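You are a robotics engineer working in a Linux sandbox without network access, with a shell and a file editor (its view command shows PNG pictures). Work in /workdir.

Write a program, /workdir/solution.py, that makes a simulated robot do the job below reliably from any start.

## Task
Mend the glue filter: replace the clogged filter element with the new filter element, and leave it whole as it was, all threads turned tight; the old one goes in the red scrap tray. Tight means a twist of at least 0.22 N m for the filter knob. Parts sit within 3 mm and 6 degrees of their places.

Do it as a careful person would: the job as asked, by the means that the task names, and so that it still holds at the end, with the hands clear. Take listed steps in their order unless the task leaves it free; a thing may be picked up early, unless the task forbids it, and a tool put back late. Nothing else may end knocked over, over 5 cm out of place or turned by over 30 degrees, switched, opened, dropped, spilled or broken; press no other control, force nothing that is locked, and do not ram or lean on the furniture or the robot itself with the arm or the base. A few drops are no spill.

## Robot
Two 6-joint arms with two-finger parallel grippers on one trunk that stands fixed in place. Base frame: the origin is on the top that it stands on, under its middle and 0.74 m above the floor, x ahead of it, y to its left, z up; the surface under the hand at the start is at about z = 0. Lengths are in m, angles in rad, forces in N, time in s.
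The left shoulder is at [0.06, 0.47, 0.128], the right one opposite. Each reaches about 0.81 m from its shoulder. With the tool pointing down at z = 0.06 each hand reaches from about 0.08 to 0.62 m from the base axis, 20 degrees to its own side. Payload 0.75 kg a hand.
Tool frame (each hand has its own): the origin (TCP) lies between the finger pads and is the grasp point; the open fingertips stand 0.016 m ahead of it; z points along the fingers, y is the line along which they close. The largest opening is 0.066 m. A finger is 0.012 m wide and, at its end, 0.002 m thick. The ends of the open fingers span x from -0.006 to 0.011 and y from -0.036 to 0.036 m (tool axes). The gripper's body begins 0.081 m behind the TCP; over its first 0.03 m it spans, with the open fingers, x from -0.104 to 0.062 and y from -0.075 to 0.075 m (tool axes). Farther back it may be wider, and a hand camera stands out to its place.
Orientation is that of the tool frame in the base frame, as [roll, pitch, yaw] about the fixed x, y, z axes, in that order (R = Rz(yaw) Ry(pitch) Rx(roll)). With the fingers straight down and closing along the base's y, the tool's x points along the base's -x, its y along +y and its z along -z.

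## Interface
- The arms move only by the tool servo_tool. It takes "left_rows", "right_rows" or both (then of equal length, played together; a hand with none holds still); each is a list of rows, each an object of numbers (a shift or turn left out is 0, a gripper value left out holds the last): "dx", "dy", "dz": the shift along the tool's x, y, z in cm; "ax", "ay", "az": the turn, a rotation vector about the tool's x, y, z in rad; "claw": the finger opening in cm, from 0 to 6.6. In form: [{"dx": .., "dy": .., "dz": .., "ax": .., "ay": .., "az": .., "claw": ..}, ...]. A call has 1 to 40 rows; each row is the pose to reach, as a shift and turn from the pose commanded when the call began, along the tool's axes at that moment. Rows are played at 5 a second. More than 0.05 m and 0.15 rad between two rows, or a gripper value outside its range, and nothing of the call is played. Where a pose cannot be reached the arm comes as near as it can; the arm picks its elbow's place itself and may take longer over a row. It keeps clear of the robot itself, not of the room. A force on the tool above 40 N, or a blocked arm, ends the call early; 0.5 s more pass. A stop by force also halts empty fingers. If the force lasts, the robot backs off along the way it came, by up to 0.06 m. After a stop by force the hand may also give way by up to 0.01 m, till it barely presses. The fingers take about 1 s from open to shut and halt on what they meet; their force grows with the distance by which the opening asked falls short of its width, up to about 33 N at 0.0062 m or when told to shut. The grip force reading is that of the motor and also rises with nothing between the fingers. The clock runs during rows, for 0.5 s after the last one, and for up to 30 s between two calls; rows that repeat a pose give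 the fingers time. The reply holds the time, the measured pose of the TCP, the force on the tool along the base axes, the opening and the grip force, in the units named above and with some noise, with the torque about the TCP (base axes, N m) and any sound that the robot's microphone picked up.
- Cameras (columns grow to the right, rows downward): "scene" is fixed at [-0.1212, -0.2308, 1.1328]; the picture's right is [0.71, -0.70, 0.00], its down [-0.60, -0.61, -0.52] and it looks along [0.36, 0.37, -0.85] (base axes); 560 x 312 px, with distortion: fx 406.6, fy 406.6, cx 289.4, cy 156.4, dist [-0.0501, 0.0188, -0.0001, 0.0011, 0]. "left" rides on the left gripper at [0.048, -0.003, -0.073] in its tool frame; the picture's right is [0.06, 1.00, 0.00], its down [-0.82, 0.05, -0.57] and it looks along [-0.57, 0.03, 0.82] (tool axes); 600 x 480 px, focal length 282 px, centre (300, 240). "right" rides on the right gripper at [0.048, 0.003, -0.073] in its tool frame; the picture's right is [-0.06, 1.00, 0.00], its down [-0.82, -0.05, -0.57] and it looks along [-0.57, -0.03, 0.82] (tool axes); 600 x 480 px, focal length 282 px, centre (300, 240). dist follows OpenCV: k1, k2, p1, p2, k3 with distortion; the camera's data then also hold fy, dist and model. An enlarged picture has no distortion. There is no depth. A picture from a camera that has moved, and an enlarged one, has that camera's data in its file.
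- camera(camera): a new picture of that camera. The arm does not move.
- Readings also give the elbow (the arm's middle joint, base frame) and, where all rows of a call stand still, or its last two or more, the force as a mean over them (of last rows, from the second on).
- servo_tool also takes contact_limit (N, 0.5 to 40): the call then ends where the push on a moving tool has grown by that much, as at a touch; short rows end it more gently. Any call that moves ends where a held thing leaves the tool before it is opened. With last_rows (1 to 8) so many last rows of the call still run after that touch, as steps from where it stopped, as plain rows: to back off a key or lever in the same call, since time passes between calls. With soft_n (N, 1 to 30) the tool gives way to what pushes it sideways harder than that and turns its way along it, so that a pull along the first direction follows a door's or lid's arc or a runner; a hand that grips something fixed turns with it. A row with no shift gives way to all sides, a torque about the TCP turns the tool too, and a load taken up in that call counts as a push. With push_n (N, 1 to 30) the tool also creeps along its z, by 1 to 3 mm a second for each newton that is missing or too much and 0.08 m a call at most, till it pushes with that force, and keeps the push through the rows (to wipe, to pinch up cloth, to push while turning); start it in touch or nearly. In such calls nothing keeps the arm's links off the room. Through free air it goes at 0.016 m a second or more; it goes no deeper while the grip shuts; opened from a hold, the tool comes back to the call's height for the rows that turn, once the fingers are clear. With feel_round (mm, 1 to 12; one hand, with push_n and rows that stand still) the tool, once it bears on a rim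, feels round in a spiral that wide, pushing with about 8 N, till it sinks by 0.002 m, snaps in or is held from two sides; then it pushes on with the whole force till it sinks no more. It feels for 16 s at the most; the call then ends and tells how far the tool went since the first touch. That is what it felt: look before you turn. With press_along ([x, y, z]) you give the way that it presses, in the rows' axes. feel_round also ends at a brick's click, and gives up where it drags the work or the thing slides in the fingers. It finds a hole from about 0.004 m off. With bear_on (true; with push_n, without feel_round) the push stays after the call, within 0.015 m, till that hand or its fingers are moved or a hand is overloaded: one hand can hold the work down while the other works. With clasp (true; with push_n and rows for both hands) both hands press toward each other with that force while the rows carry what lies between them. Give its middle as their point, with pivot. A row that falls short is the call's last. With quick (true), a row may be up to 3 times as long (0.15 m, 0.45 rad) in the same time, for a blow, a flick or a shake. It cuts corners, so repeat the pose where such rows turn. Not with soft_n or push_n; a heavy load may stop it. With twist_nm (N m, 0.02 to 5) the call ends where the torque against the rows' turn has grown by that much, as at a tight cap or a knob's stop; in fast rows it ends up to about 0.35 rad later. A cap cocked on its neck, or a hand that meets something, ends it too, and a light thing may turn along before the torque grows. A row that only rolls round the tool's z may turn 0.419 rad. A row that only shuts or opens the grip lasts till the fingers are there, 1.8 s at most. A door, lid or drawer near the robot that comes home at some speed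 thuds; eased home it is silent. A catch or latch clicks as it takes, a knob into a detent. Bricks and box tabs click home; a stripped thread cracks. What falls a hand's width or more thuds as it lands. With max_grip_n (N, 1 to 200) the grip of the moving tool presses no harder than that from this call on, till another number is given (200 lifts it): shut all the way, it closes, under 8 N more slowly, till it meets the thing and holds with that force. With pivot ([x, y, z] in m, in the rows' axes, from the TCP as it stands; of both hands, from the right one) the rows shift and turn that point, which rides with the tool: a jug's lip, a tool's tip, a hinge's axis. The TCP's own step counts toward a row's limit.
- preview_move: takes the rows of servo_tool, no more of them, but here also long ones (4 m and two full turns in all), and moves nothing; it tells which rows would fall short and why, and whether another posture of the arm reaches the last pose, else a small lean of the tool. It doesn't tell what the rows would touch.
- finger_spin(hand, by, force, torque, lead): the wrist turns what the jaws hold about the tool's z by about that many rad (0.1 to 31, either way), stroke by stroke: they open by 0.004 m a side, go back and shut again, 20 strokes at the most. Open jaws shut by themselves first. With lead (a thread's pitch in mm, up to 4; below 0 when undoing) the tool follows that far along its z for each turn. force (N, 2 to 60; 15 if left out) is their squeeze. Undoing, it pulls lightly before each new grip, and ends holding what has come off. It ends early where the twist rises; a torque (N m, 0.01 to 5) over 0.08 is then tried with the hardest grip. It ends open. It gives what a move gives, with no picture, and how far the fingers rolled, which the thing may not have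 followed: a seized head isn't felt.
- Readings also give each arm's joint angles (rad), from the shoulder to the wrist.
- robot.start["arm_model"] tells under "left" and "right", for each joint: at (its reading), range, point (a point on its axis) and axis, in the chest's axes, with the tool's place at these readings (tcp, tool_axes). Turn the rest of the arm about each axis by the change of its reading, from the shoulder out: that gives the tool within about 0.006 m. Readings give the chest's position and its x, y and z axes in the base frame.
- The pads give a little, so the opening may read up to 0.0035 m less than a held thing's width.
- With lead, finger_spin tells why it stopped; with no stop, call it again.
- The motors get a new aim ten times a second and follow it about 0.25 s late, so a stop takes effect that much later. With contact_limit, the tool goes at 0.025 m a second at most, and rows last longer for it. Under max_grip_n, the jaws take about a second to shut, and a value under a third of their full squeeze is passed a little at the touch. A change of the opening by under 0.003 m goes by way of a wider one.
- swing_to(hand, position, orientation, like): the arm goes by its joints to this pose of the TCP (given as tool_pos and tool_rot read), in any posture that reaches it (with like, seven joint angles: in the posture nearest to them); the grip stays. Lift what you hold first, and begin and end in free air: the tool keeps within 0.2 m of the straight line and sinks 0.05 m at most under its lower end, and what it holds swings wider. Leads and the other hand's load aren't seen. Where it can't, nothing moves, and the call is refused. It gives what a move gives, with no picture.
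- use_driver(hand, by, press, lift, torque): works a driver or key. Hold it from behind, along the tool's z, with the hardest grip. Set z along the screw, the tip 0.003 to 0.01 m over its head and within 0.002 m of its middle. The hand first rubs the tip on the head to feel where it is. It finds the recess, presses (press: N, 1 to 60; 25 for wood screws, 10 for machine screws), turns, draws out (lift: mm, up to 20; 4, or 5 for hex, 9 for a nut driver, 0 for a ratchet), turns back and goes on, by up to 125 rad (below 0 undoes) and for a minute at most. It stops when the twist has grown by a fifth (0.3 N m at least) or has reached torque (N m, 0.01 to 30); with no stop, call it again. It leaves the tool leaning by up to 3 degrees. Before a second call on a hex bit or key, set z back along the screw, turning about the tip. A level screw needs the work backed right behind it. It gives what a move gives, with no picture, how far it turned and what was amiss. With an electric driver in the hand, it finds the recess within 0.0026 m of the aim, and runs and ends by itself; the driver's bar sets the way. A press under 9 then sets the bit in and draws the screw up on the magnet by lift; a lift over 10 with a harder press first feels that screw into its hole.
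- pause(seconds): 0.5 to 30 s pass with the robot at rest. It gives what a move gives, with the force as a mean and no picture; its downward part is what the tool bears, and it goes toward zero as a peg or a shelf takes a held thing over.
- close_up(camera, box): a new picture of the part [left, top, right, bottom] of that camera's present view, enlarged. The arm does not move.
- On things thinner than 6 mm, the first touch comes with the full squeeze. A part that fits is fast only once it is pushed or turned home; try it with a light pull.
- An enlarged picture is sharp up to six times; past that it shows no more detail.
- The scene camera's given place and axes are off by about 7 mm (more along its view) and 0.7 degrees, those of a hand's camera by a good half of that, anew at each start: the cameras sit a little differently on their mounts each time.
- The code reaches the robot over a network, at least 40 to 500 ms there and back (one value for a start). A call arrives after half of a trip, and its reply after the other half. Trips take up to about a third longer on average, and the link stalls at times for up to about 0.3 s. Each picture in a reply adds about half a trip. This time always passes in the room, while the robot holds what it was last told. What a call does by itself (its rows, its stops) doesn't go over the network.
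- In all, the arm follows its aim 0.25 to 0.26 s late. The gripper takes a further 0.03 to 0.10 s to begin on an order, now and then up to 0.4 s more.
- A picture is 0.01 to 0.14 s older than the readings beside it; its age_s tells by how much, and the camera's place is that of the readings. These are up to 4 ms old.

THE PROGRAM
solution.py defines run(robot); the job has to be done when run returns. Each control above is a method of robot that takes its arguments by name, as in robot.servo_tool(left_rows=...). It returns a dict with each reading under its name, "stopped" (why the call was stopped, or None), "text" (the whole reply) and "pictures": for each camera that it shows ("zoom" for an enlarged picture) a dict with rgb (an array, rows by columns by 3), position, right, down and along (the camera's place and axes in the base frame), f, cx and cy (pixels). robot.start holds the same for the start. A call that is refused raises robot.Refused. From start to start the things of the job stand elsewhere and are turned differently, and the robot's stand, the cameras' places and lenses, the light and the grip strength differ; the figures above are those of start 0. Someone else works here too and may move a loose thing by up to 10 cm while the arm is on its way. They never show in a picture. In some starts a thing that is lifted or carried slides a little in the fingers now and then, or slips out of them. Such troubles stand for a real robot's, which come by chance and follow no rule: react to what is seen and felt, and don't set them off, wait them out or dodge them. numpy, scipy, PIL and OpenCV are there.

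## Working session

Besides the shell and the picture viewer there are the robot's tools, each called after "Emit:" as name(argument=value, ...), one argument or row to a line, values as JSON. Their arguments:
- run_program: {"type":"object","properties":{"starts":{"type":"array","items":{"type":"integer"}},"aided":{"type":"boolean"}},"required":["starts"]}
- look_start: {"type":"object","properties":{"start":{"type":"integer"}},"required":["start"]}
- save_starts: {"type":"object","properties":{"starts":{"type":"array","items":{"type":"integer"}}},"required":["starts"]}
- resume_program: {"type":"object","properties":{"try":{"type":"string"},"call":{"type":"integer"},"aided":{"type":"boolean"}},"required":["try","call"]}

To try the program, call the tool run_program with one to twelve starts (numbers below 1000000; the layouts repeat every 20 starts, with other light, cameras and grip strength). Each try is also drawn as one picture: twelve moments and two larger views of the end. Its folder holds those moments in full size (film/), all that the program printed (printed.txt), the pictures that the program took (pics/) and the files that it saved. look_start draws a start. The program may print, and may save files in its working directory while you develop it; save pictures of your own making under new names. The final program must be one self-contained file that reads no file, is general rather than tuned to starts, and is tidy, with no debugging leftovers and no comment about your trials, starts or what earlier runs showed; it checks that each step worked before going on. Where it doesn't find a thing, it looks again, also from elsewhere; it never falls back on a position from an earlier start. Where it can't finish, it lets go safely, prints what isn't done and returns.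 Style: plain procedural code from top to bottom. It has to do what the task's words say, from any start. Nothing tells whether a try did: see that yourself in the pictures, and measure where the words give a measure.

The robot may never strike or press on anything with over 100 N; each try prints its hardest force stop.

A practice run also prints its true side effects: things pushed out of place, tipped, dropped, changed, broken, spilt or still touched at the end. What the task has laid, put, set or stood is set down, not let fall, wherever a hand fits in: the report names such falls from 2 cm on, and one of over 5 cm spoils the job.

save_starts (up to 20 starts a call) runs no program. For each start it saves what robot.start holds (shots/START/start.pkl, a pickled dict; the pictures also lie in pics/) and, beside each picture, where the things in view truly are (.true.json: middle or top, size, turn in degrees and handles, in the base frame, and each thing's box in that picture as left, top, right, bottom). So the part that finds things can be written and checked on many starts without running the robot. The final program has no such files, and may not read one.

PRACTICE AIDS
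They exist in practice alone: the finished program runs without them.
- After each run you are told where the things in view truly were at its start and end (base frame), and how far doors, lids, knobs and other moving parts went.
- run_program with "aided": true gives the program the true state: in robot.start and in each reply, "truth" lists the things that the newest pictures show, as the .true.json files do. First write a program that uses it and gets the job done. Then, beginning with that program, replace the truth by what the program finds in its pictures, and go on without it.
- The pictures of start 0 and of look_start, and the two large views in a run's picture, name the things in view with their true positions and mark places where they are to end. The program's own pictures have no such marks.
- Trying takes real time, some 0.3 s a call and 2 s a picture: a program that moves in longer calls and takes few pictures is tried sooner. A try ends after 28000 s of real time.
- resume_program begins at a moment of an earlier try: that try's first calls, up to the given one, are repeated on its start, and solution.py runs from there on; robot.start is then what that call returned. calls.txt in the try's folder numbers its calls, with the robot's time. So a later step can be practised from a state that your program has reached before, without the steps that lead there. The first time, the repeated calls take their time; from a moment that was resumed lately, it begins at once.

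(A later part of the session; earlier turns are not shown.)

View /workdir/v/a.png

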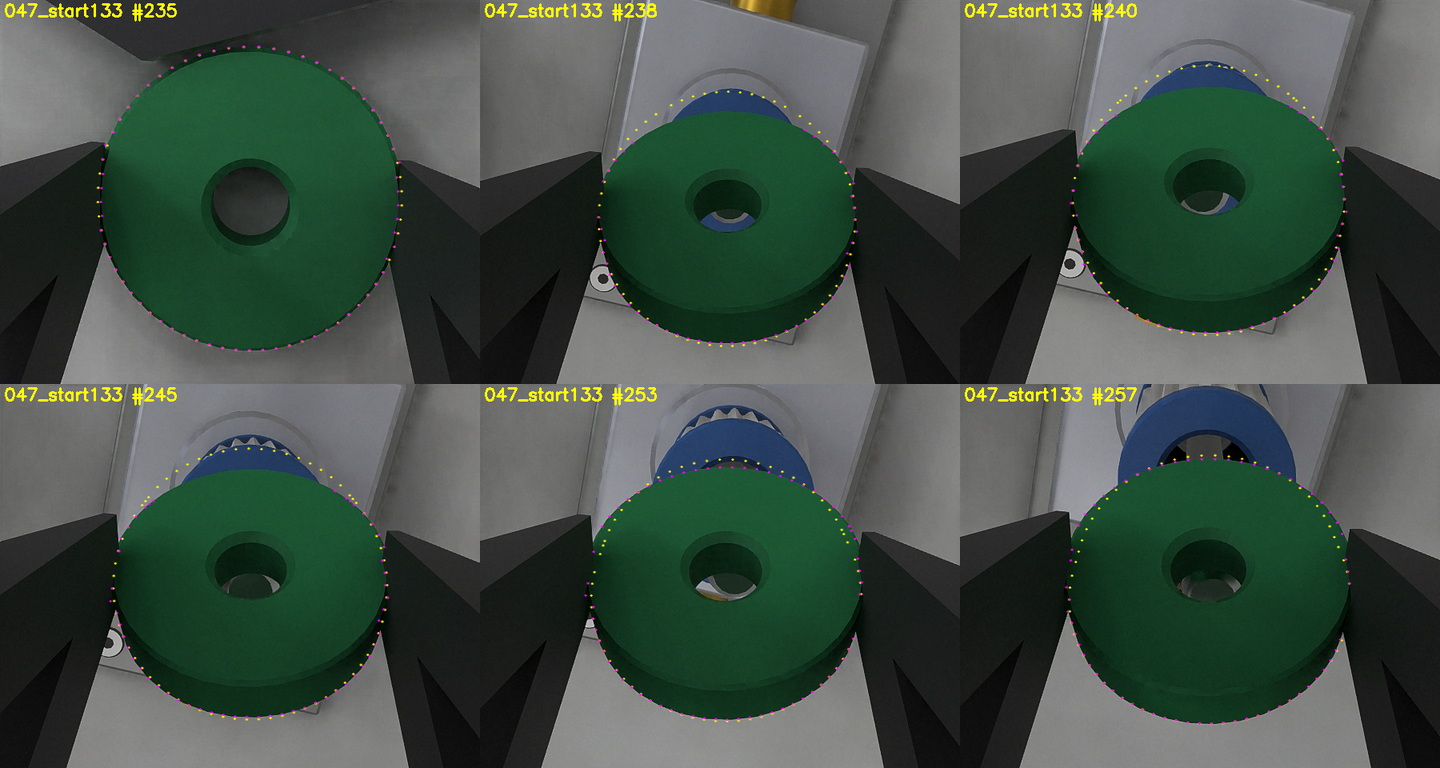

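```bash
cd /workdir && wc -l src/*.py && cat src/00_head.py src/05_parts.py src/10_arm.py
```

```text
    7 src/00_head.py
   41 src/05_parts.py
  288 src/10_arm.py
  338 src/20_vision.py
  165 src/30_room.py
  133 src/40_calib.py
  287 src/50_find.py
  420 src/60_handle.py
  119 src/70_knob.py
  129 src/80_job.py
 1927 total
import itertools

import cv2
import numpy as np
from scipy.optimize import least_squares
from scipy.spatial.transform import Rotation


# ---------------------------------------------------------------- what the things are like

# shape: cylinders (radius, from, to, colour) above the part's foot. seat: height of its foot in the whole filter;
# gates: heights of its foot at which it meets a narrow place on the way there. pinch: height of the fingertips above
# its foot when it stands, and width: their opening there; waist: where it is taken when it has fallen. squeeze in N.
ELEMENT = {"seat": 0.043, "gates": [0.157, 0.049], "pinch": 0.042, "width": 0.033, "waist": 0.042, "squeeze": 18,
           "reversible": True}
PARTS = {
    "knob": {"shape": [(0.0100, 0.0, 0.009, None), (0.0174, 0.009, 0.023, "dark")],
             "seat": 0.143, "gates": [0.157], "pinch": 0.012, "width": 0.035, "waist": 0.016, "squeeze": 30,
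             "rest": 0.151, "boss": "brass", "rough": 0.0009},
    "washer": {"shape": [(0.0119, 0.0, 0.005, "red")],
               "seat": 0.139, "gates": [0.157], "pinch": 0.0008, "width": 0.024, "waist": 0.0025, "squeeze": 20,
               "reversible": True},
    "housing": {"shape": [(0.0269, 0.0, 0.095, "blue"), (0.0080, 0.095, 0.104, "blue")],
                "seat": 0.035, "gates": [0.157, 0.064, 0.043], "pinch": 0.038, "width": 0.054, "waist": 0.07,
                "squeeze": 30, "boss": "lit blue", "glossy": True},
    "disc": {"shape": [(0.0179, 0.0, 0.003, "dark"), (0.0099, 0.003, 0.014, "dark")],
             "seat": 0.111, "gates": [0.157], "pinch": 0.006, "width": 0.020, "waist": 0.0015, "squeeze": 25},
    "gasket": {"shape": [(0.0169, 0.0, 0.008, "green")],
               "seat": 0.103, "gates": [0.157], "pinch": 0.0038, "width": 0.034, "waist": 0.004, "squeeze": 15,
               "reversible": True},
    "old element": dict(ELEMENT, shape=[(0.0169, 0.0, 0.004, "brown"), (0.0160, 0.004, 0.056, "brown"),
                                        (0.0169, 0.056, 0.060, "brown")]),
    "new element": dict(ELEMENT, shape=[(0.0169, 0.0, 0.004, "blue"), (0.0162, 0.004, 0.056, None),
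                                        (0.0169, 0.056, 0.060, "blue")]),
}
STACK = ["old element", "gasket", "disc", "housing", "washer", "knob"]
ROD_TOP, PITCH, KNOB_HOLE = 0.157, 0.00125, 0.00425
# The filter's block and the plate under it: half length, half width, top.
BLOCK, PLATE = (0.035, 0.035, 0.035), (0.075, 0.045, 0.006)
# The room that its rod, block, ports and plate take, as upright cylinders (x, y, radius, top).
FILTER = ([(0.0, 0.0, 0.012, ROD_TOP), (0.0, 0.0, 0.05, 0.043), (-0.055, 0.0, 0.02, 0.032), (0.055, 0.0, 0.02, 0.032)] +
          [(x, y, 0.032, 0.007) for x in (-0.05, 0.05) for y in (-0.02, 0.02)])
SCREWS = np.array([(x, y, 0.0065) for x in (-0.065, 0.065) for y in (-0.035, 0.035)])
TRAY_FLOOR, TRAY_RIM = 0.004, 0.035
FINGERTIP = np.array([0.0028, 0.0, 0.0158])
WIDEST = 0.066
BEVEL = 0.0006
TIGHT = 0.32

# ---------------------------------------------------------------- arm model

JOINTS = [0, 1, 3, 4, 5, 6]
UP = np.array([0.0, 0.0, 1.0])
# Calibration: offsets of five joints, sag of three, shift and turn of the camera, shift and tilt of the base,
# sideways slack of the fingers, and the yaw of the filter's plate.
OFFSETS, SAG, SHIFT, TURN = slice(0, 5), slice(5, 8), slice(8, 11), slice(11, 14)
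BASE, TILT, SLACK, YAW = slice(14, 17), slice(17, 19), slice(19, 21), 21
CAL_SPREAD = np.array([0.02] * 2 + [0.04] * 3 + [0.02] * 3 + [0.005] * 3 + [0.008] * 3 + [0.03, 0.03, 0.0015] +
                      [0.008] * 2 + [0.0006] * 2 + [1.0])
JOINT_SCATTER = np.array([0.001, 0.002, 0.002, 0.002, 0.0025, 0.002])
RUN_UP = np.array([0.003, 0.007, 0.010, 0.012, 0.013, 0.012])


def turn(vector):
    return cv2.Rodrigues(np.asarray(vector, float))[0]


def turn_of(matrix):
    return Rotation.from_matrix(matrix).as_rotvec()


def squared(matrix):
    u, _, vt = np.linalg.svd(np.array(matrix, float))
    return u @ vt


def unit(vector):
    return vector / np.maximum(np.linalg.norm(vector, axis=-1, keepdims=True), 1e-12)


def apart(a, b):
    """Distance as seen from above."""
    return float(np.hypot(a[0] - b[0], a[1] - b[1]))


def angle_between(a, b):
    return float(np.arccos(np.clip(a @ b, -1.0, 1.0)))


def tipping(axis):
    """The shortest turn from upright to this axis."""
    return turn(unit(np.cross(UP, axis) + [1e-9, 0.0, 0.0]) * angle_between(UP, axis))


def pointing_down(heading, lean=0.0):
    """Tool axes for fingers down and a camera that looks toward heading; lean tips the fingers that way."""
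    return turn(UP * heading) @ np.diag([-1.0, 1.0, -1.0]) @ turn([0.0, -lean, 0.0])


def bearing(arm, place):
    return float(np.arctan2(place[1] - arm["base"][1], place[0] - arm["base"][0]))


def level(heading):
    return np.array([np.cos(heading), np.sin(heading), 0.0])


def forward(arm, q):
    """Tool place, tool axes and Jacobian at joint angles q."""
    rot, shift, axes, points = np.eye(3), np.zeros(3), [], []
    for axis, point, angle in zip(arm["axes"], arm["points"], q - arm["zero"]):
        axes.append(rot @ axis)
        points.append(rot @ point + shift)
        rot = rot @ turn(axis * angle)
        shift = points[-1] - rot @ point
    place = rot @ arm["tcp"] + shift
    jac = np.vstack([np.cross(axes, place - np.array(points)).T, np.array(axes).T])
    return place, rot @ arm["tool"], jac


def true_forward(arm, q):
    """Where the tool really is when the joints read q."""
    cal, lever = arm["cal"], -forward(arm, q)[2][2]
    q = q + np.r_[0.0, cal[OFFSETS]]
    q[[1, 2, 4]] += cal[SAG] * (lever[[1, 2, 4]] - [0.45, 0.3, 0.0])
    place, axes, jac = forward(arm, q)
    tilt = turn(np.r_[cal[TILT], 0.0])
    return arm["base"] + cal[BASE] + tilt @ (place + axes[:, :2] @ cal[SLACK] - arm["base"]), tilt @ axes, jac


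def inverse(arm, place, axes, q, model=true_forward):
    """Joint angles near q for a tool pose, and how far they miss it."""
    for _ in range(30):
        p, r, jac = model(arm, q)
        miss = np.r_[place - p, turn_of(axes @ r.T)]
        if np.linalg.norm(miss) < 2e-5:
            break
        step = np.linalg.solve(jac.T @ jac + 1e-5 * np.eye(6), jac.T @ miss)
        q = np.clip(q + step * min(1.0, 0.4 / max(np.abs(step).max(), 1e-9)), *arm["range"].T)
    return q, float(np.linalg.norm(miss))


def posture(arm, place, axes):
    """Joint angles for a tool pose, starting from an unwound wrist, and how far they miss it."""
    guess = np.array([bearing(arm, place) * arm["axes"][0, 2], 0.2, 1.3, 0.0, 1.5, 0.0])
    _, unrolled, jac = forward(arm, guess)
    guess[5] = turn_of(axes @ unrolled.T) @ jac[3:, 5]
    return inverse(arm, place, axes, guess)


def reaches(arm, place, axes):
    """Whether the arm gets to this pose with its elbow and its wrist still well bent."""
    q, miss = posture(arm, place, axes)
    return miss < 1e-3 and q[2] > 0.4 and q[4] > 0.3


def tool_pose(arm):
    return true_forward(arm, arm["q"])[:2]


def picture_axes(picture):
    return squared(np.array([picture["right"], picture["down"], picture["along"]]).T)


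def note_mount(arm, picture):
    """Where the camera is said to sit on the hand."""
    place, axes, _ = forward(arm, arm["q"])
    arm["mount"] = axes.T @ (picture["position"] - place), axes.T @ picture_axes(picture)


def make_arm(robot, side):
    start = robot.start
    model, chest = start["arm_model"][side], np.array(start["chest position"])
    arm = {"robot": robot, "side": side, "zero": np.array(model["at"])[JOINTS],
           "points": np.array(model["point"])[JOINTS] + chest, "axes": unit(np.array(model["axis"])[JOINTS]),
           "range": np.array(model["range"])[JOINTS] + [0.05, -0.05], "tcp": np.array(model["tcp"]) + chest,
           "tool": squared(np.array(model["tool_axes"]).T), "cal": np.zeros(len(CAL_SPREAD)), "held": None,
           "friction": np.zeros((6, 2)), "doubt": np.tile(np.diag([0.003, 0.0015]) ** 2, (6, 1, 1))}
    arm["base"], arm["clockwise"] = arm["points"][1], np.sign(arm["axes"][5] @ arm["tool"][:, 2])
    read(arm, start)
    picture = start["pictures"][side]
    note_mount(arm, picture)
    arm["white"], arm["lens"] = table_colour(picture["rgb"]), lens_of(picture)
    arm["resting"] = False
    fix_aim(arm)
    return arm


def read(arm, reply):
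    side = arm["side"]
    axes = Rotation.from_euler("xyz", reply[side + "_tool_rot"]).as_matrix()
    angles = np.array(reply[side + "_joint angles"])[JOINTS]
    arm["q"] = inverse(arm, np.array(reply[side + "_tool_pos"]), axes, angles, forward)[0]
    arm["opening"] = reply[side + "_gripper_width"]
    arm["reply"] = reply


# ---------------------------------------------------------------- moving

def friction_band(arm, q):
    """Middle and half width of the band in which a joint's aim may lie without moving the joint."""
    lever = -forward(arm, q)[2][2]
    middle = np.array([0.0, 0.005 - 0.05 * lever[1], -0.031 * lever[2], 0.0, 0.001, 0.0])
    half = np.array([0.0030, 0.005 + 0.03 * abs(lever[1]), 0.024 * abs(lever[2]), 0.0035, 0.005, 0.0045])
    return middle + arm["friction"][:, 0], half + arm["friction"][:, 1]


def learn_friction(arm, aim, ways):
    """A joint that has just run had its aim on the band's edge: a Kalman step on middle and width."""
    middle, half = friction_band(arm, arm["q"])
    surprise = aim - arm["q"] - middle - ways * half
    for j in np.flatnonzero(ways):
        doubt, row = arm["doubt"][j] + np.diag([0.0005, 0.0002]) ** 2, np.array([1.0, ways[j]])
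        gain = doubt @ row / (row @ doubt @ row + JOINT_SCATTER[j] ** 2)
        arm["friction"][j] += gain * np.clip(surprise[j], -0.008, 0.008)
        arm["doubt"][j] = doubt - np.outer(gain, row @ doubt)


def fix_aim(arm):
    """Give the arm an aim that is known outright, where it stands; rows only ever count from the last aim."""
    arm["aim"] = arm["q"] + friction_band(arm, arm["q"])[0]
    place, axes, _ = forward(arm, arm["aim"])
    read(arm, arm["robot"].swing_to(hand=arm["side"], position=place.tolist(),
                                    orientation=Rotation.from_matrix(axes).as_euler("xyz").tolist()))


def has_hold(arm, part):
    return -0.0045 < arm["opening"] - width_of(part) < 0.003


def play(arm, aims, claw=None, **options):
    """Play joint aims as rows, in calls that turn by less than half a turn; False if one was stopped."""
    while aims:
        place, axes, _ = forward(arm, arm["aim"])
        rows = []
        for aim in aims[:40]:
            p, r, _ = forward(arm, aim)
            values = np.r_[100 * axes.T @ (p - place), turn_of(axes.T @ r)]
            rows.append(dict(zip(("dx", "dy", "dz", "ax", "ay", "az"), values.tolist())))
            if np.linalg.norm(values[3:]) > 2.7:
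                break
        if claw is not None:
            rows[0]["claw"], claw = 100 * claw, None
        reply = arm["robot"].servo_tool(**{arm["side"] + "_rows": rows}, **options)
        read(arm, reply)
        arm["aim"], aims = aims[len(rows) - 1], aims[len(rows):]
        arm["stopped"] = "out of reach" if "out of reach" in reply["text"] else reply["stopped"]
        trace(arm, "play")
        if arm["stopped"]:
            fix_aim(arm)
        if arm["held"] is not None and not has_hold(arm, arm["held"]["part"]):
            part = arm["held"]["part"]
            part.update(zip(("foot", "axis"), held_pose(arm)), state="missing", fell=True)
            arm["held"] = None
            raise RuntimeError("the %s has left the fingers" % part["name"])
        if arm["stopped"]:
            return False
    return True


def follow(arm, path, claw=None, free=True, **options):
    """Run the joints along a path of wanted readings. Each aim is led by its joint's friction, and eased back
    to the middle of the band at the end, so that the joint doesn't creep on."""
    path = list(path) + [path[-1]] * 3
    last, ways, run, aims = arm["q"], np.zeros(6), np.zeros(6), []
    for q in path:
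        going = np.abs(q - last) > 0.0007
        now = np.where(going, np.sign(q - last), ways)
        run = np.where(now == ways, run, 0.0) + going * np.abs(q - last)
        ways, last = now, np.where(going, q, last)
        middle, half = friction_band(arm, q)
        aims.append(q + middle + ways * half)
    aims.append(path[-1] + middle)
    if not play(arm, aims, claw, **options):
        return False
    trace(arm, "follow", ways=ways * (run > 0.004), goal=path[-1], edge=aims[-2], free=free)
    if free:
        learn_friction(arm, aims[-2], ways * (run > 0.004))
    return True


def between(start, end, step):
    """Poses along the straight way from one pose to another, the last included."""
    swing = turn_of(end[1] @ start[1].T)
    count = int(max(np.linalg.norm(end[0] - start[0]) / step, np.linalg.norm(swing) / 0.1)) + 1
    return [(start[0] + share * (end[0] - start[0]), turn(share * swing) @ start[1])
            for share in np.arange(1, count + 1) / count]


def joint_path(arm, poses):
    path = [arm["q"]]
    for place, axes in poses:
        path.append(inverse(arm, place, axes, path[-1])[0])
    return path[1:]


def move(arm, place, axes=None, step=0.02, **options):
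    start = tool_pose(arm)
    return follow(arm, joint_path(arm, between(start, (place, start[1] if axes is None else axes), step)), **options)


def lower(arm, place, axes, step):
    """Go gently down to a pose; whether the tool got there. The joints' friction can feel like a touch, so a stop
    only counts if it comes again."""
    for _ in range(3):
        move(arm, place, axes, step, free=False, contact_limit=18)
        if tool_pose(arm)[0][2] < place[2] + 0.005:
            return True
    return False


def settle(arm, place, axes, near=0.0005, rise=0.001, tries=8):
    """Bring the tool to a pose with as few joints as will do; they stick and slip, so it can take a few goes."""
    weight = np.array([1 / near, 1 / near, 1 / rise, 50.0, 50.0, 50.0])
    for left in range(tries, -1, -1):
        p, r, jac = true_forward(arm, arm["q"])
        miss = weight * np.r_[place - p, turn_of(axes @ r.T)]
        if max(np.hypot(*miss[:2]), abs(miss[2]), np.linalg.norm(miss[3:])) < 1.0:
            return True
        if not left:
            return False
        choices = []
        for chosen in map(np.array, itertools.product((False, True), repeat=6)):
            if chosen.any():
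                a, step = weight[:, None] * jac[:, chosen], np.zeros(6)
                step[chosen] = np.linalg.lstsq(a, miss, rcond=None)[0]
                cost = np.sum((a @ step[chosen] - miss) ** 2) + 0.4 * np.sum((a * JOINT_SCATTER[chosen]) ** 2)
                choices.append((cost, step))
        step = min(choices, key=lambda choice: choice[0])[1]
        goal = arm["q"] + step
        run_up = np.sign(step) * np.maximum(np.abs(step), RUN_UP)
        follow(arm, [goal - share * run_up for share in (1.0, 1.0, 0.5, 0.0)])


def jaws(arm, opening, force=None):
    play(arm, [arm["aim"]], opening, **({} if force is None else {"max_grip_n": force}))
```

```bash
cd /workdir && cat src/20_vision.py src/30_room.py
```

```text
# ---------------------------------------------------------------- pictures

def table_colour(rgb):
    pixels = rgb[::4, ::4].reshape(-1, 3).astype(float)
    pixels = pixels[np.ptp(pixels, axis=1) < 0.3 * pixels.max(axis=1)]
    return np.median(pixels[pixels.sum(axis=1) >= np.percentile(pixels.sum(axis=1), 60)], axis=0)


def ring(middle, radius, count):
    return middle + radius * np.array([level(angle) for angle in np.arange(count) * 2 * np.pi / count])


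def lens_of(picture):
    return {"f": picture["f"], "centre": np.array([picture["cx"], picture["cy"]]) - 0.5,
            "size": np.array(picture["rgb"].shape[1::-1])}


def view_of(picture, white):
    """A picture without distortion, in which the bare table is white, with its camera."""
    view, rgb = lens_of(picture), np.ascontiguousarray(picture["rgb"])
    if "dist" in picture:
        given, wanted = (np.array([[view["f"], 0, view["centre"][0]], [0, fy, view["centre"][1]], [0, 0, 1]])
                         for fy in (picture.get("fy", view["f"]), view["f"]))
        rgb = cv2.undistort(rgb, given, np.array(picture["dist"], float), None, wanted)
    return dict(view, image=(rgb / white).astype(np.float32), white=white, tints={},
                eye=np.array(picture["position"]), axes=picture_axes(picture))


def place_camera(arm, view):
    """Put a hand's view where the calibration says that it was taken."""
    place, axes, _ = true_forward(arm, view["q"])
    view["tool"] = place, axes
    view["eye"] = place + axes @ (arm["mount"][0] + arm["cal"][SHIFT])
    view["axes"] = axes @ turn(arm["cal"][TURN]) @ arm["mount"][1]
    return view


def box_around(view, points):
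    """The box of a picture's own proportions that holds these points."""
    size = view["size"]
    pixels = np.clip(project(view, np.array(points)), 0, size)
    low, high = pixels.min(axis=0), pixels.max(axis=0)
    half = size / 2 * np.clip(np.max((high - low) / size), 0.2, 1.0)
    middle = np.clip((low + high) / 2, half, size - half)
    return np.round(np.r_[middle - half, middle + half]).astype(int).tolist()


def hand_view(arm, points=None):
    """A new picture from the hand's camera, enlarged round the points if any are given."""
    robot, side = arm["robot"], arm["side"]
    if points is None:
        picture = robot.camera(camera=side)["pictures"][side]
    else:
        box = box_around(place_camera(arm, dict(arm["lens"], q=arm["q"])), points)
        picture = robot.close_up(camera=side, box=box)["pictures"]["zoom"]
    return hand_view_of(arm, picture)


def hand_view_of(arm, picture):
    view = view_of(picture, arm["white"])
    axes = view["axes"] @ arm["mount"][1].T
    view["q"] = inverse(arm, view["eye"] - axes @ arm["mount"][0], axes, arm["q"], forward)[0]
    view["opening"] = arm["opening"]
    keep(arm, picture, view)
    return place_camera(arm, view)


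def scene_view(world, points=None):
    """A new picture from the scene camera, enlarged round the points if any are given."""
    robot, first = world["robot"], world["scene"]
    if points is None:
        picture = robot.camera(camera="scene")["pictures"]["scene"]
    else:
        picture = robot.close_up(camera="scene", box=box_around(first, points))["pictures"]["zoom"]
    return dict(view_of(picture, first["white"]), eye=first["eye"])


def project(view, points):
    local = (points - view["eye"]) @ view["axes"]
    return view["centre"] + view["f"] * local[..., :2] / np.maximum(local[..., 2:], 1e-3)


def on_plane(view, pixel, z):
    ray = view["axes"] @ np.r_[(pixel - view["centre"]) / view["f"], 1.0]
    return view["eye"] + ray * (z - view["eye"][2]) / min(ray[2], -0.05)


def scale_at(view, points):
    """Pixels to the metre."""
    return view["f"] / np.maximum((points - view["eye"]) @ view["axes"][:, 2], 1e-3)


def sample(image, pixels, outside=0.0):
    pixels = np.clip(pixels, -9, 9999).astype(np.float32)
    if not pixels.size:
        return np.zeros(pixels.shape[:-1] + image.shape[2:])
    return cv2.remap(image, pixels[..., 0], pixels[..., 1], cv2.INTER_LINEAR, borderValue=(outside,) * 3)


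def ramp(value, low, high):
    return np.clip((value - low) / (high - low), 0.0, 1.0)


def lead(a, b):
    return (a - b) / (a + b + 0.1)


def tint(view, colour):
    """For each pixel, from 0 to 1, how much it looks like that colour."""
    if not view["tints"]:
        r, g, b = cv2.split(cv2.GaussianBlur(view["image"], (0, 0), 0.6))
        most, least = np.maximum.reduce([r, g, b]), np.minimum.reduce([r, g, b])
        grey, blue = ramp(lead(most, least), 0.3, 0.2), lead(b, r) * ramp(lead(b, g), -0.01, 0.02)
        dull = ramp(r, 0.7, 0.55) * ramp(lead(r, b), -0.08, -0.03) * ramp(lead(r, g), 0.40, 0.33)
        view["tints"] = {"blue": 0.6 * ramp(blue, 0.035, 0.07) + 0.4 * ramp(blue, 0.15, 0.25),
                         "lit blue": ramp(blue, 0.035, 0.07) * (b > 0.22),
                         "brass": ramp(lead(g, b), 0.12, 0.25) * (r > g),
                         "green": ramp(lead(g, np.maximum(r, b)), 0.07, 0.17),
                         "red": ramp(lead(r, g), 0.2, 0.32),
                         "dark": ramp(most, 0.55, 0.4) * grey,
                         "brown": dull * np.maximum(0.55 * ramp(b, 0.55, 0.4), ramp(lead(r, b), 0.025, 0.055)),
                         "table": ramp(least, 0.55, 0.7) * ramp(lead(most, least), 0.12, 0.07)}
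    return view["tints"][colour]


def unblocked(view):
    """For each pixel, 1 unless a finger fills it."""
    if "open" not in view:
        view["open"] = np.ones(view["image"].shape[:2], np.float32)
        for side in (-1, 1) if "tool" in view else ():
            corners = np.array([(-0.003, -0.0007, 0.0165), (0.009, -0.0007, 0.0165), (-0.034, 0.008, -0.07),
                                (0.022, 0.028, -0.044), (0.024, 0.1, -0.044), (-0.034, 0.2, -0.07)])
            corners[:, 1] = side * (corners[:, 1] + view["opening"] / 2)
            pixels = project(view, view["tool"][0] + corners @ view["tool"][1].T)
            cv2.fillConvexPoly(view["open"], cv2.convexHull(np.round(pixels).astype(np.int32)), 0.0)
    return view["open"]


def from_above(view, image, middle, reach, cell):
    """A square of the level plane through middle, redrawn from above with x down the rows, and its points."""
    steps = np.arange(-round(reach / cell), round(reach / cell) + 1) * cell
    points = middle + np.stack(np.meshgrid(steps, steps, [0.0], indexing="ij"), axis=-1)[:, :, 0]
    return sample(image, project(view, points)), points


# ---------------------------------------------------------------- outlines

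def covered(points, eye, cylinder, behind):
    """Which points a cylinder hides from the eye or, with behind, also backs; all in the cylinder's own axes."""
    radius, low, high, _ = cylinder
    rays = eye - points
    ends = np.sort((np.array([[low + BEVEL], [high - BEVEL]]) - points[:, 2]) / (rays[:, 2] + 1e-9), axis=0)
    first = ends[0] if behind else np.maximum(ends[0], 0.0)
    nearest = -np.sum(points[:, :2] * rays[:, :2], axis=1) / (np.sum(rays[:, :2] ** 2, axis=1) + 1e-12)
    spots = points[:, :2] + np.clip(nearest, first, ends[1])[:, None] * rays[:, :2]
    return (first < ends[1]) & (np.linalg.norm(spots, axis=1) < radius)


def circle(radius, z, way):
    """Edge marks (point, tangent, outward) round a rim, way being the outward direction as (radial, axial)."""
    angles = np.linspace(0, 2 * np.pi, int(np.clip(4000 * radius, 28, 90)), endpoint=False)
    radial = np.stack([np.cos(angles), np.sin(angles), 0 * angles], axis=1)
    return np.stack([radius * radial + z * UP, np.cross(UP, radial), way[0] * radial + way[1] * UP], axis=1)


def outline(view, part, foot, axis):
    """Edge marks of a part against what lies behind it, counted from its foot."""
    sideways = unit(np.cross(axis, view["eye"] - foot) + 1e-9)
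    frame = np.array([np.cross(sideways, axis), sideways, axis])
    eye, marks = frame @ (view["eye"] - foot), []
    for cylinder in part["shape"]:
        radius, low, high, colour = cylinder
        if colour is None:
            continue
        own = []
        for z, way in ((low + BEVEL, -1.0), (high - BEVEL, 1.0)):
            rim = circle(radius, z, (1.0, way))
            own.extend(rim[(rim[:, 0, 0] * eye[0] > radius ** 2) != (way * (eye[2] - z) > 0)])
        for side in (-1, 1) if eye[0] > 1.3 * radius else ():
            radial = level(side * np.arccos(radius / eye[0]))
            own.extend((radius * radial + z * UP, UP, radial) for z in np.arange(low + 0.002, high - 0.001, 0.003))
        own = np.array(own).reshape(-1, 3, 3)
        for other in part["shape"]:
            if other is not cylinder:
                own = own[~covered(own[:, 0], eye, other, other[3] == colour)]
        marks.extend(own)
    marks = np.array(marks).reshape(-1, 3, 3) @ frame
    if "tool" in view and len(marks):
        points = foot + marks[:, 0]
        in_front = np.abs((points - view["tool"][0]) @ view["tool"][1][:, 1]) < view["opening"] / 2 + 0.001
        seen = sample(unblocked(view), project(view, points)[None], 1.0)[0] > 0.5
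        marks = marks[seen | (in_front & (colour_of(part) not in ("dark", "brown")))]
    return marks


def height(part):
    return part["shape"][-1][2]


def radius_of(part):
    return max(cylinder[0] for cylinder in part["shape"])


def colour_of(part):
    return part["shape"][-1][3]


def normals_of(view, marks, origin):
    """The marks' pixels and outward normals in the picture."""
    pixels = project(view, origin + marks[:, 0])
    along, out = (project(view, origin + marks[:, 0] + 1e-4 * marks[:, k]) - pixels for k in (1, 2))
    normals = unit(along[:, ::-1] * [1, -1])
    return pixels, normals * np.where(np.sum(normals * out, axis=1) < 0, -1.0, 1.0)[:, None]


def lattice(reach, step, ways):
    """All shifts up to reach along each of the ways."""
    steps = np.arange(-round(reach / step), round(reach / step) + 1) * step
    return np.array(list(itertools.product(steps, repeat=len(ways)))) @ np.array(ways)


def best_shift(view, marks, origin, colour, shifts, slack):
    """The shift with which the marks best have the colour inside them and not outside, and its score up to 1."""
    if len(marks) < 12:
        return 0.0, np.zeros(3)
    normals = normals_of(view, marks, origin)[1]
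    normals = normals * np.maximum(slack * scale_at(view, origin + marks[:, 0]), 1.0)[:, None]
    pixels = project(view, origin + marks[:, 0] + shifts[:, None])
    inside, outside = sample(tint(view, colour), pixels - normals), sample(tint(view, colour), pixels + normals, 1.0)
    scores = np.mean(inside * (1.0 - outside), axis=1)
    good = scores >= scores.max() - 0.02
    return float(scores.max()), shifts[good].mean(axis=0) if np.ptp(shifts[good], axis=0).max() < 6 * slack \
        else shifts[scores.argmax()]


def find_edges(view, marks, origin, colour, reach):
    """Look up to reach across each mark for the colour's edge: which were found, their pixels, and their normals
    in metres to the pixel."""
    pixels, normals = normals_of(view, marks, origin)
    scales = scale_at(view, origin + marks[:, 0])
    steps = np.linspace(-1.5, 1.5, 49)
    offsets = steps * np.maximum(reach * scales, 2.0)[:, None]
    lines = pixels[:, None] + offsets[..., None] * normals[:, None]
    sideways = normals[:, None, ::-1] * [1, -1]
    profile = sum(sample(view["image"], lines + k * sideways, np.nan) for k in (-1, 0, 1)) / 3
    profile = cv2.blur(np.nan_to_num(profile), (3, 1))
    jump = np.linalg.norm(profile[:, 4:] - profile[:, :-4], axis=2)
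    inside, outside = (sample(tint(view, colour), lines[:, 2:-2] + k * normals[:, None]) for k in (-3, 3))
    merit = jump * inside * (1.3 - outside) * np.exp(-0.5 * steps[2:-2] ** 2)
    rows, peak = np.arange(len(marks)), np.argmax(merit[:, 4:-4], axis=1) + 4
    around = peak[:, None] + np.arange(-4, 5)
    weights = np.maximum(jump[rows[:, None], around] - 0.6 * jump[rows, peak][:, None], 0.0) + 1e-9
    offset = np.sum(weights * offsets[rows[:, None], around + 2], axis=1) / weights.sum(axis=1)
    within = np.all((lines >= 1) & (lines <= np.array(view["image"].shape[1::-1]) - 2), axis=(1, 2))
    found = within & (jump[rows, peak] > 0.05) & (inside[rows, peak] > 0.5)
    return found, (pixels + offset[:, None] * normals)[found], (normals / scales[:, None])[found]


def edge_misses(view, points, pixels, normals, reach):
    """How far, in metres, points lie off their edges, with strays counting less."""
    misses = np.sum((project(view, points) - pixels) * normals, axis=1)
    return misses / (1.0 + (4.0 * misses / reach) ** 2) ** 0.3


def fit(view, part, foot, axis, spread, reaches=(0.003, 0.0015, 0.0008)):
    """Refine a part's foot and axis on its edges; spread is the doubt sideways, in height and in tilt.
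    Also gives the share of its outline that is borne out. A glossy flank may mirror the table, so there the top
    rim alone counts for much."""
    spread, state = np.array(spread)[[0, 0, 1, 2, 2, 2]], np.zeros(6)
    half, rough = height(part) / 2 * axis, part.get("rough", 0.0003)

    def pose(x):
        return foot + half + x[:3] - turn(x[3:]) @ half, turn(x[3:])

    for reach in np.maximum(reaches, 2.6 * rough):
        origin, rot = pose(state)
        marks = outline(view, part, origin, rot @ axis)
        if len(marks) < 12:
            return foot, axis, 0.0
        found, pixels, normals = find_edges(view, marks, origin, colour_of(part), reach)
        points = marks[found, 0] @ rot

        def misses(x):
            origin, rot = pose(x)
            return np.r_[edge_misses(view, origin + points @ rot.T, pixels, normals, reach) / rough, x / spread]

        result = least_squares(misses, state, x_scale=spread, max_nfev=15)
        state = result.x
    found[found] = np.abs(result.fun[:-6]) < 1.1
    rim = part.get("glossy", False) & (np.abs(marks[:, 0] @ rot @ axis - part["shape"][0][2]) < 0.0008)
    origin, rot = pose(state)
    return origin, rot @ axis, max(found.mean(), 0.7 * found[rim].sum() / max(rim.sum(), 45))


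def patches(view, part, z):
    """Where patches of a part's colour and about its size would be, if they were at height z."""
    mask = (tint(view, colour_of(part)) * unblocked(view) > 0.7).astype(np.uint8)
    _, _, stats, centres = cv2.connectedComponentsWithStats(mask)
    radius, found = radius_of(part), []
    for area, centre in zip(stats[1:, 4], centres[1:]):
        middle = on_plane(view, centre, z)
        size = area / scale_at(view, middle) ** 2
        if 0.5 * radius ** 2 < size < 8 * radius * (radius + height(part)) and apart(middle, np.zeros(3)) < 0.7:
            found.append(middle)
    return found


def sightings(view, part, z=0.0, axes=(UP,)):
    """Where a part may be in a picture, resting at height z with one of the axes: (score, foot, axis), best first."""
    slack, found = max(0.0015, 0.07 * radius_of(part)), []
    for axis in axes:
        middle = 0.6 * height(part) * axis
        for patch in patches(view, part, z - span_of(part, axis)[0] + middle[2]):
            foot = patch - middle
            for reach, step in ((0.008 + 0.6 * height(part), 2 * slack), (3 * slack, slack / 2)):
                score, shift = best_shift(view, outline(view, part, foot, axis), foot, colour_of(part),
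                                          lattice(reach, step, np.eye(3)[:2]), max(slack, step))
                foot = foot + shift
            found.append((score, foot, axis))
    return sorted(found, key=lambda sighting: -sighting[0])


def tray_in(view, near, reach):
    """The middle of the largest patch of red that is about as wide as the tray, and its score up to 1."""
    cell = 0.004
    seen = unblocked(view) * (1.0 - tint(view, "brown") * (1.0 - tint(view, "red")))
    red, points = from_above(view, tint(view, "red") * seen, np.r_[near[:2], TRAY_RIM / 2], reach + 0.12, cell)
    seen = from_above(view, seen, np.r_[near[:2], TRAY_RIM / 2], reach + 0.12, cell)[0]
    distance = cell * np.hypot(*np.mgrid[-30:31, -30:31])
    shares = []
    for kernel in (distance < 0.062, (distance > 0.08) & (distance < 0.11)):
        kernel = (kernel / kernel.sum()).astype(np.float32)
        shares.append(cv2.filter2D(red, -1, kernel, borderType=cv2.BORDER_CONSTANT) /
                      (cv2.filter2D(seen, -1, kernel, borderType=cv2.BORDER_CONSTANT) + 0.1))
    scores = shares[0] - shares[1]
    return float(scores.max()), np.r_[points[scores > scores.max() - 0.05].mean(axis=0)[:2], TRAY_FLOOR]


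# ---------------------------------------------------------------- keeping clear

CRUISE, LOOKOUT, STRIP = 0.12, 0.285, 0.23


def middle_of(part):
    return part["foot"] + part["axis"] * height(part) / 2


def span_of(part, axis):
    """How far below and above its foot a part reaches when it has this axis."""
    ends = [z * axis[2] + side * radius * np.hypot(*axis[:2])
            for radius, low, high, _ in part["shape"] for z in (low, high) for side in (-1, 1)]
    return min(ends), max(ends)


def over_rod(world, part):
    """Where a part's foot is clear of the rod, even if it slides a little in the fingers."""
    return world["site"] + (ROD_TOP + 0.01 + height(part) / 4) * UP


def floor_under(world, place):
    """The height of what a loose part would rest on here."""
    along, across, _ = np.abs((place - world["site"]) @ turn(UP * world["yaw"]))
    tops = [top for length, width, top in (BLOCK, PLATE) if along < length and across < width]
    return max(tops + [TRAY_FLOOR * (apart(place, world["tray"]) < 0.055)])


def robot_feet(world):
    """The feet of the pole and of both arms, as upright cylinders (x, y, radius, top)."""
    return np.array([(0.0, 0.0, 0.047, 0.09)] + [(*arm["base"][:2], 0.112, 0.082) for arm in world["arms"]])


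def obstacles(world, without=()):
    """All that stands about, as upright cylinders."""
    site, things = world["site"], list(robot_feet(world))
    if "filter" not in without:
        things += [(*(site + turn(UP * world["yaw"]) @ [x, y, 0.0])[:2], radius, top) for x, y, radius, top in FILTER]
    if "tray" not in without:
        things.append((*world["tray"][:2], 0.095, TRAY_RIM))
    for name, part in world["parts"].items():
        if name not in without and part["state"] not in ("held", "missing"):
            radius = np.hypot(radius_of(part), height(part) / 2 * np.hypot(*part["axis"][:2]))
            things.append((*middle_of(part)[:2], radius, part["foot"][2] + span_of(part, part["axis"])[1]))
    return np.array(things)


def hand_points(opening, held=None):
    """Points on the fingers, the gripper's body and what it holds, in the tool's axes."""
    points = [(x, y, -0.081) for x in np.linspace(-0.104, 0.062, 9) for y in np.linspace(-0.075, 0.075, 8)]
    points += [(x, y, -0.058) for x in (0.04, 0.07) for y in (-0.02, 0.02)]
    points += [(x, y, z) for x in (-0.05, 0.05) for y in (-0.04, 0.04) for z in (-0.14, -0.2, -0.26)]
    for up, side in itertools.product(np.arange(0.0, 0.09, 0.015), (-1, 1)):
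        points += [(x, side * (opening / 2 + out), FINGERTIP[2] - up)
                   for x in (-0.004 - 0.36 * up, 0.009 + 0.2 * up) for out in (0.0, 0.003 + 0.5 * up)]
    if held is not None:
        across = unit(np.cross(held["axis"], [0.0, 1.0, 0.0])) * radius_of(held["part"])
        disc = [np.zeros(3)] + [turn(held["axis"] * angle) @ across for angle in np.arange(12) * np.pi / 6]
        points += [held["foot"] + held["axis"] * z + spot for z in np.linspace(0, height(held["part"]), 4) for spot in disc]
    return np.array(points)


def body_height(points, place, axes):
    """How far the gripper's body is above the table."""
    return float(place[2] + np.min(points[points[:, 2] < -0.055] @ axes[2]))


def pole_gap(points, place, axes):
    """How far the hand is from the robot's leaning camera pole."""
    x, y, z = (place + points @ axes.T).T
    return float(np.min(np.hypot(x + 0.3 * np.maximum(z - 0.07, 0.0), y)) - 0.022)


def clearance(things, points, place, axes):
    """The least distance from the hand to the things, to the pole and, counted double as it is better known,
    from its body to the table."""
    x, y, z = (place + points @ axes.T).T[:, :, None]
    gaps = np.maximum(np.hypot(x - things[:, 0], y - things[:, 1]) - things[:, 2], z - things[:, 3])
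    tops = (things[:, [0, 1, 3]] - place) @ axes
    under = np.max([tops[:, 0] - 0.062, -0.104 - tops[:, 0], np.abs(tops[:, 1]) - 0.075, tops[:, 2] + 0.081], axis=0)
    return float(min(gaps.min(), under.min() - 0.004, pole_gap(points, place, axes), 2 * body_height(points, place, axes)))


def overreach(arm, points, place, axes, strip=STRIP):
    """How far the hand strays from the strip of table along the robot, out to where tall things may stand unseen."""
    x, _, z = (place + points @ axes.T).T
    return float(max(np.max(np.abs(x - arm["base"][0]) - strip - 0.5 * z), 0.0))


def track(arm, start, end, shares):
    """Points on the straight way between two places, or on an arc if that would pass close to the arm's base."""
    line = start + shares[:, None] * (end - start)
    radii = [apart(point, arm["base"]) for point in line]
    if min(radii) < min(radii[0], radii[-1], 0.2) - 0.02:
        angles = bearing(arm, start) + shares * (bearing(arm, end) - bearing(arm, start))
        radii = radii[0] + shares * (radii[-1] - radii[0])
        line[:, :2] = arm["base"][:2] + radii[:, None] * np.column_stack([np.cos(angles), np.sin(angles)])
    return line


def taut(values):
    """The values as a string drawn taut over them would run."""
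    string = np.array(values, float)
    for a, b in itertools.combinations(range(len(values)), 2):
        string[a:b + 1] = np.maximum(string[a:b + 1], np.linspace(values[a], values[b], b - a + 1))
    return string


def route_to(arm, world, place, axes, points):
    """Poses on a way that bends round the pole and rises over whatever stands about. Away from its ends it also
    keeps above anything that may have been moved there."""
    start, change = tool_pose(arm), posture(arm, place, axes)[0] - arm["q"]
    shares = np.linspace(0, 1, int(max(np.linalg.norm(place - start[0]) / 0.02, np.abs(change).max() / 0.1)) + 2)
    line, turns = track(arm, start[0], place, shares), [true_forward(arm, arm["q"] + s * change)[1] for s in shares]
    aside, things = np.sign(arm["base"] * [0, 1, 0]), obstacles(world)
    bends = [next((bend for bend in np.arange(0.0, 0.15, 0.005) if pole_gap(points, p + bend * aside, r) > 0.008), 0.0)
             for p, r in zip(line, turns)]
    line += np.outer(taut(bends), aside)
    heights, slide = [], height(arm["held"]["part"]) / 4 if arm["held"] else 0.0
    for p, r in zip(line, turns):
        floor = min(CRUISE, 3 * apart(p, start[0]), 3 * apart(p, place)) - np.min(p[2] + points @ r[2])
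        lifts = (lift for lift in np.arange(max(floor, 0.0), LOOKOUT - p[2], 0.004)
                 if clearance(things, points, p + (lift - slide) * UP, r) > 0.01)
        heights.append(p[2] + next(lifts, 0.0))
    line[:, 2] = taut(heights)
    route = [start]
    for pose in list(zip(line, turns)) + [(place, axes)]:
        route += between(route[-1], pose, 0.025)
    return route[1:]


def travel(arm, world, place, axes, claw=None):
    """Take the hand to a pose: by the route if the joints can follow that, or else straight by the joints."""
    points, goal = hand_points(max(arm["opening"], claw or 0.0), arm["held"]), posture(arm, place, axes)[0]
    path = joint_path(arm, route_to(arm, world, place, axes, points))
    if np.abs(np.diff([arm["q"]] + path + [goal], axis=0)).max() > 0.45:
        path = list(np.linspace(arm["q"], goal, int(np.abs(goal - arm["q"]).sum() / 0.08) + 2)[1:])
        if min(clearance(obstacles(world), points, *true_forward(arm, q)[:2]) for q in path) < 0.005:
            raise RuntimeError("the %s arm has no clear way to where it is needed" % arm["side"])
    arm["resting"] = False
    if not follow(arm, path, claw) or np.linalg.norm(tool_pose(arm)[0] - place) > 0.03:
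        raise RuntimeError("the %s arm did not get through (%s)" % (arm["side"], arm["stopped"]))


def rise_clear(arm, world):
    """Raise a hand, with what it holds, straight up above the things round it."""
    place, axes = tool_pose(arm)
    lowest = np.min(place[2] + hand_points(arm["opening"], arm["held"]) @ axes[2])
    top = ROD_TOP + 0.035 if apart(place, world["site"]) < 0.06 else CRUISE
    if lowest < top:
        move(arm, place + (top - lowest) * UP, step=0.008, free=False)


def rest(arm, world):
    travel(arm, world, np.r_[arm["base"][:2] + [0.22, 0.0], LOOKOUT], pointing_down(0.0))
    arm["resting"] = True


def make_way(arm, world):
    """Put the other arm out of this one's way."""
    for other in world["arms"]:
        if other is not arm and not other["resting"]:
            rest(other, world)
```

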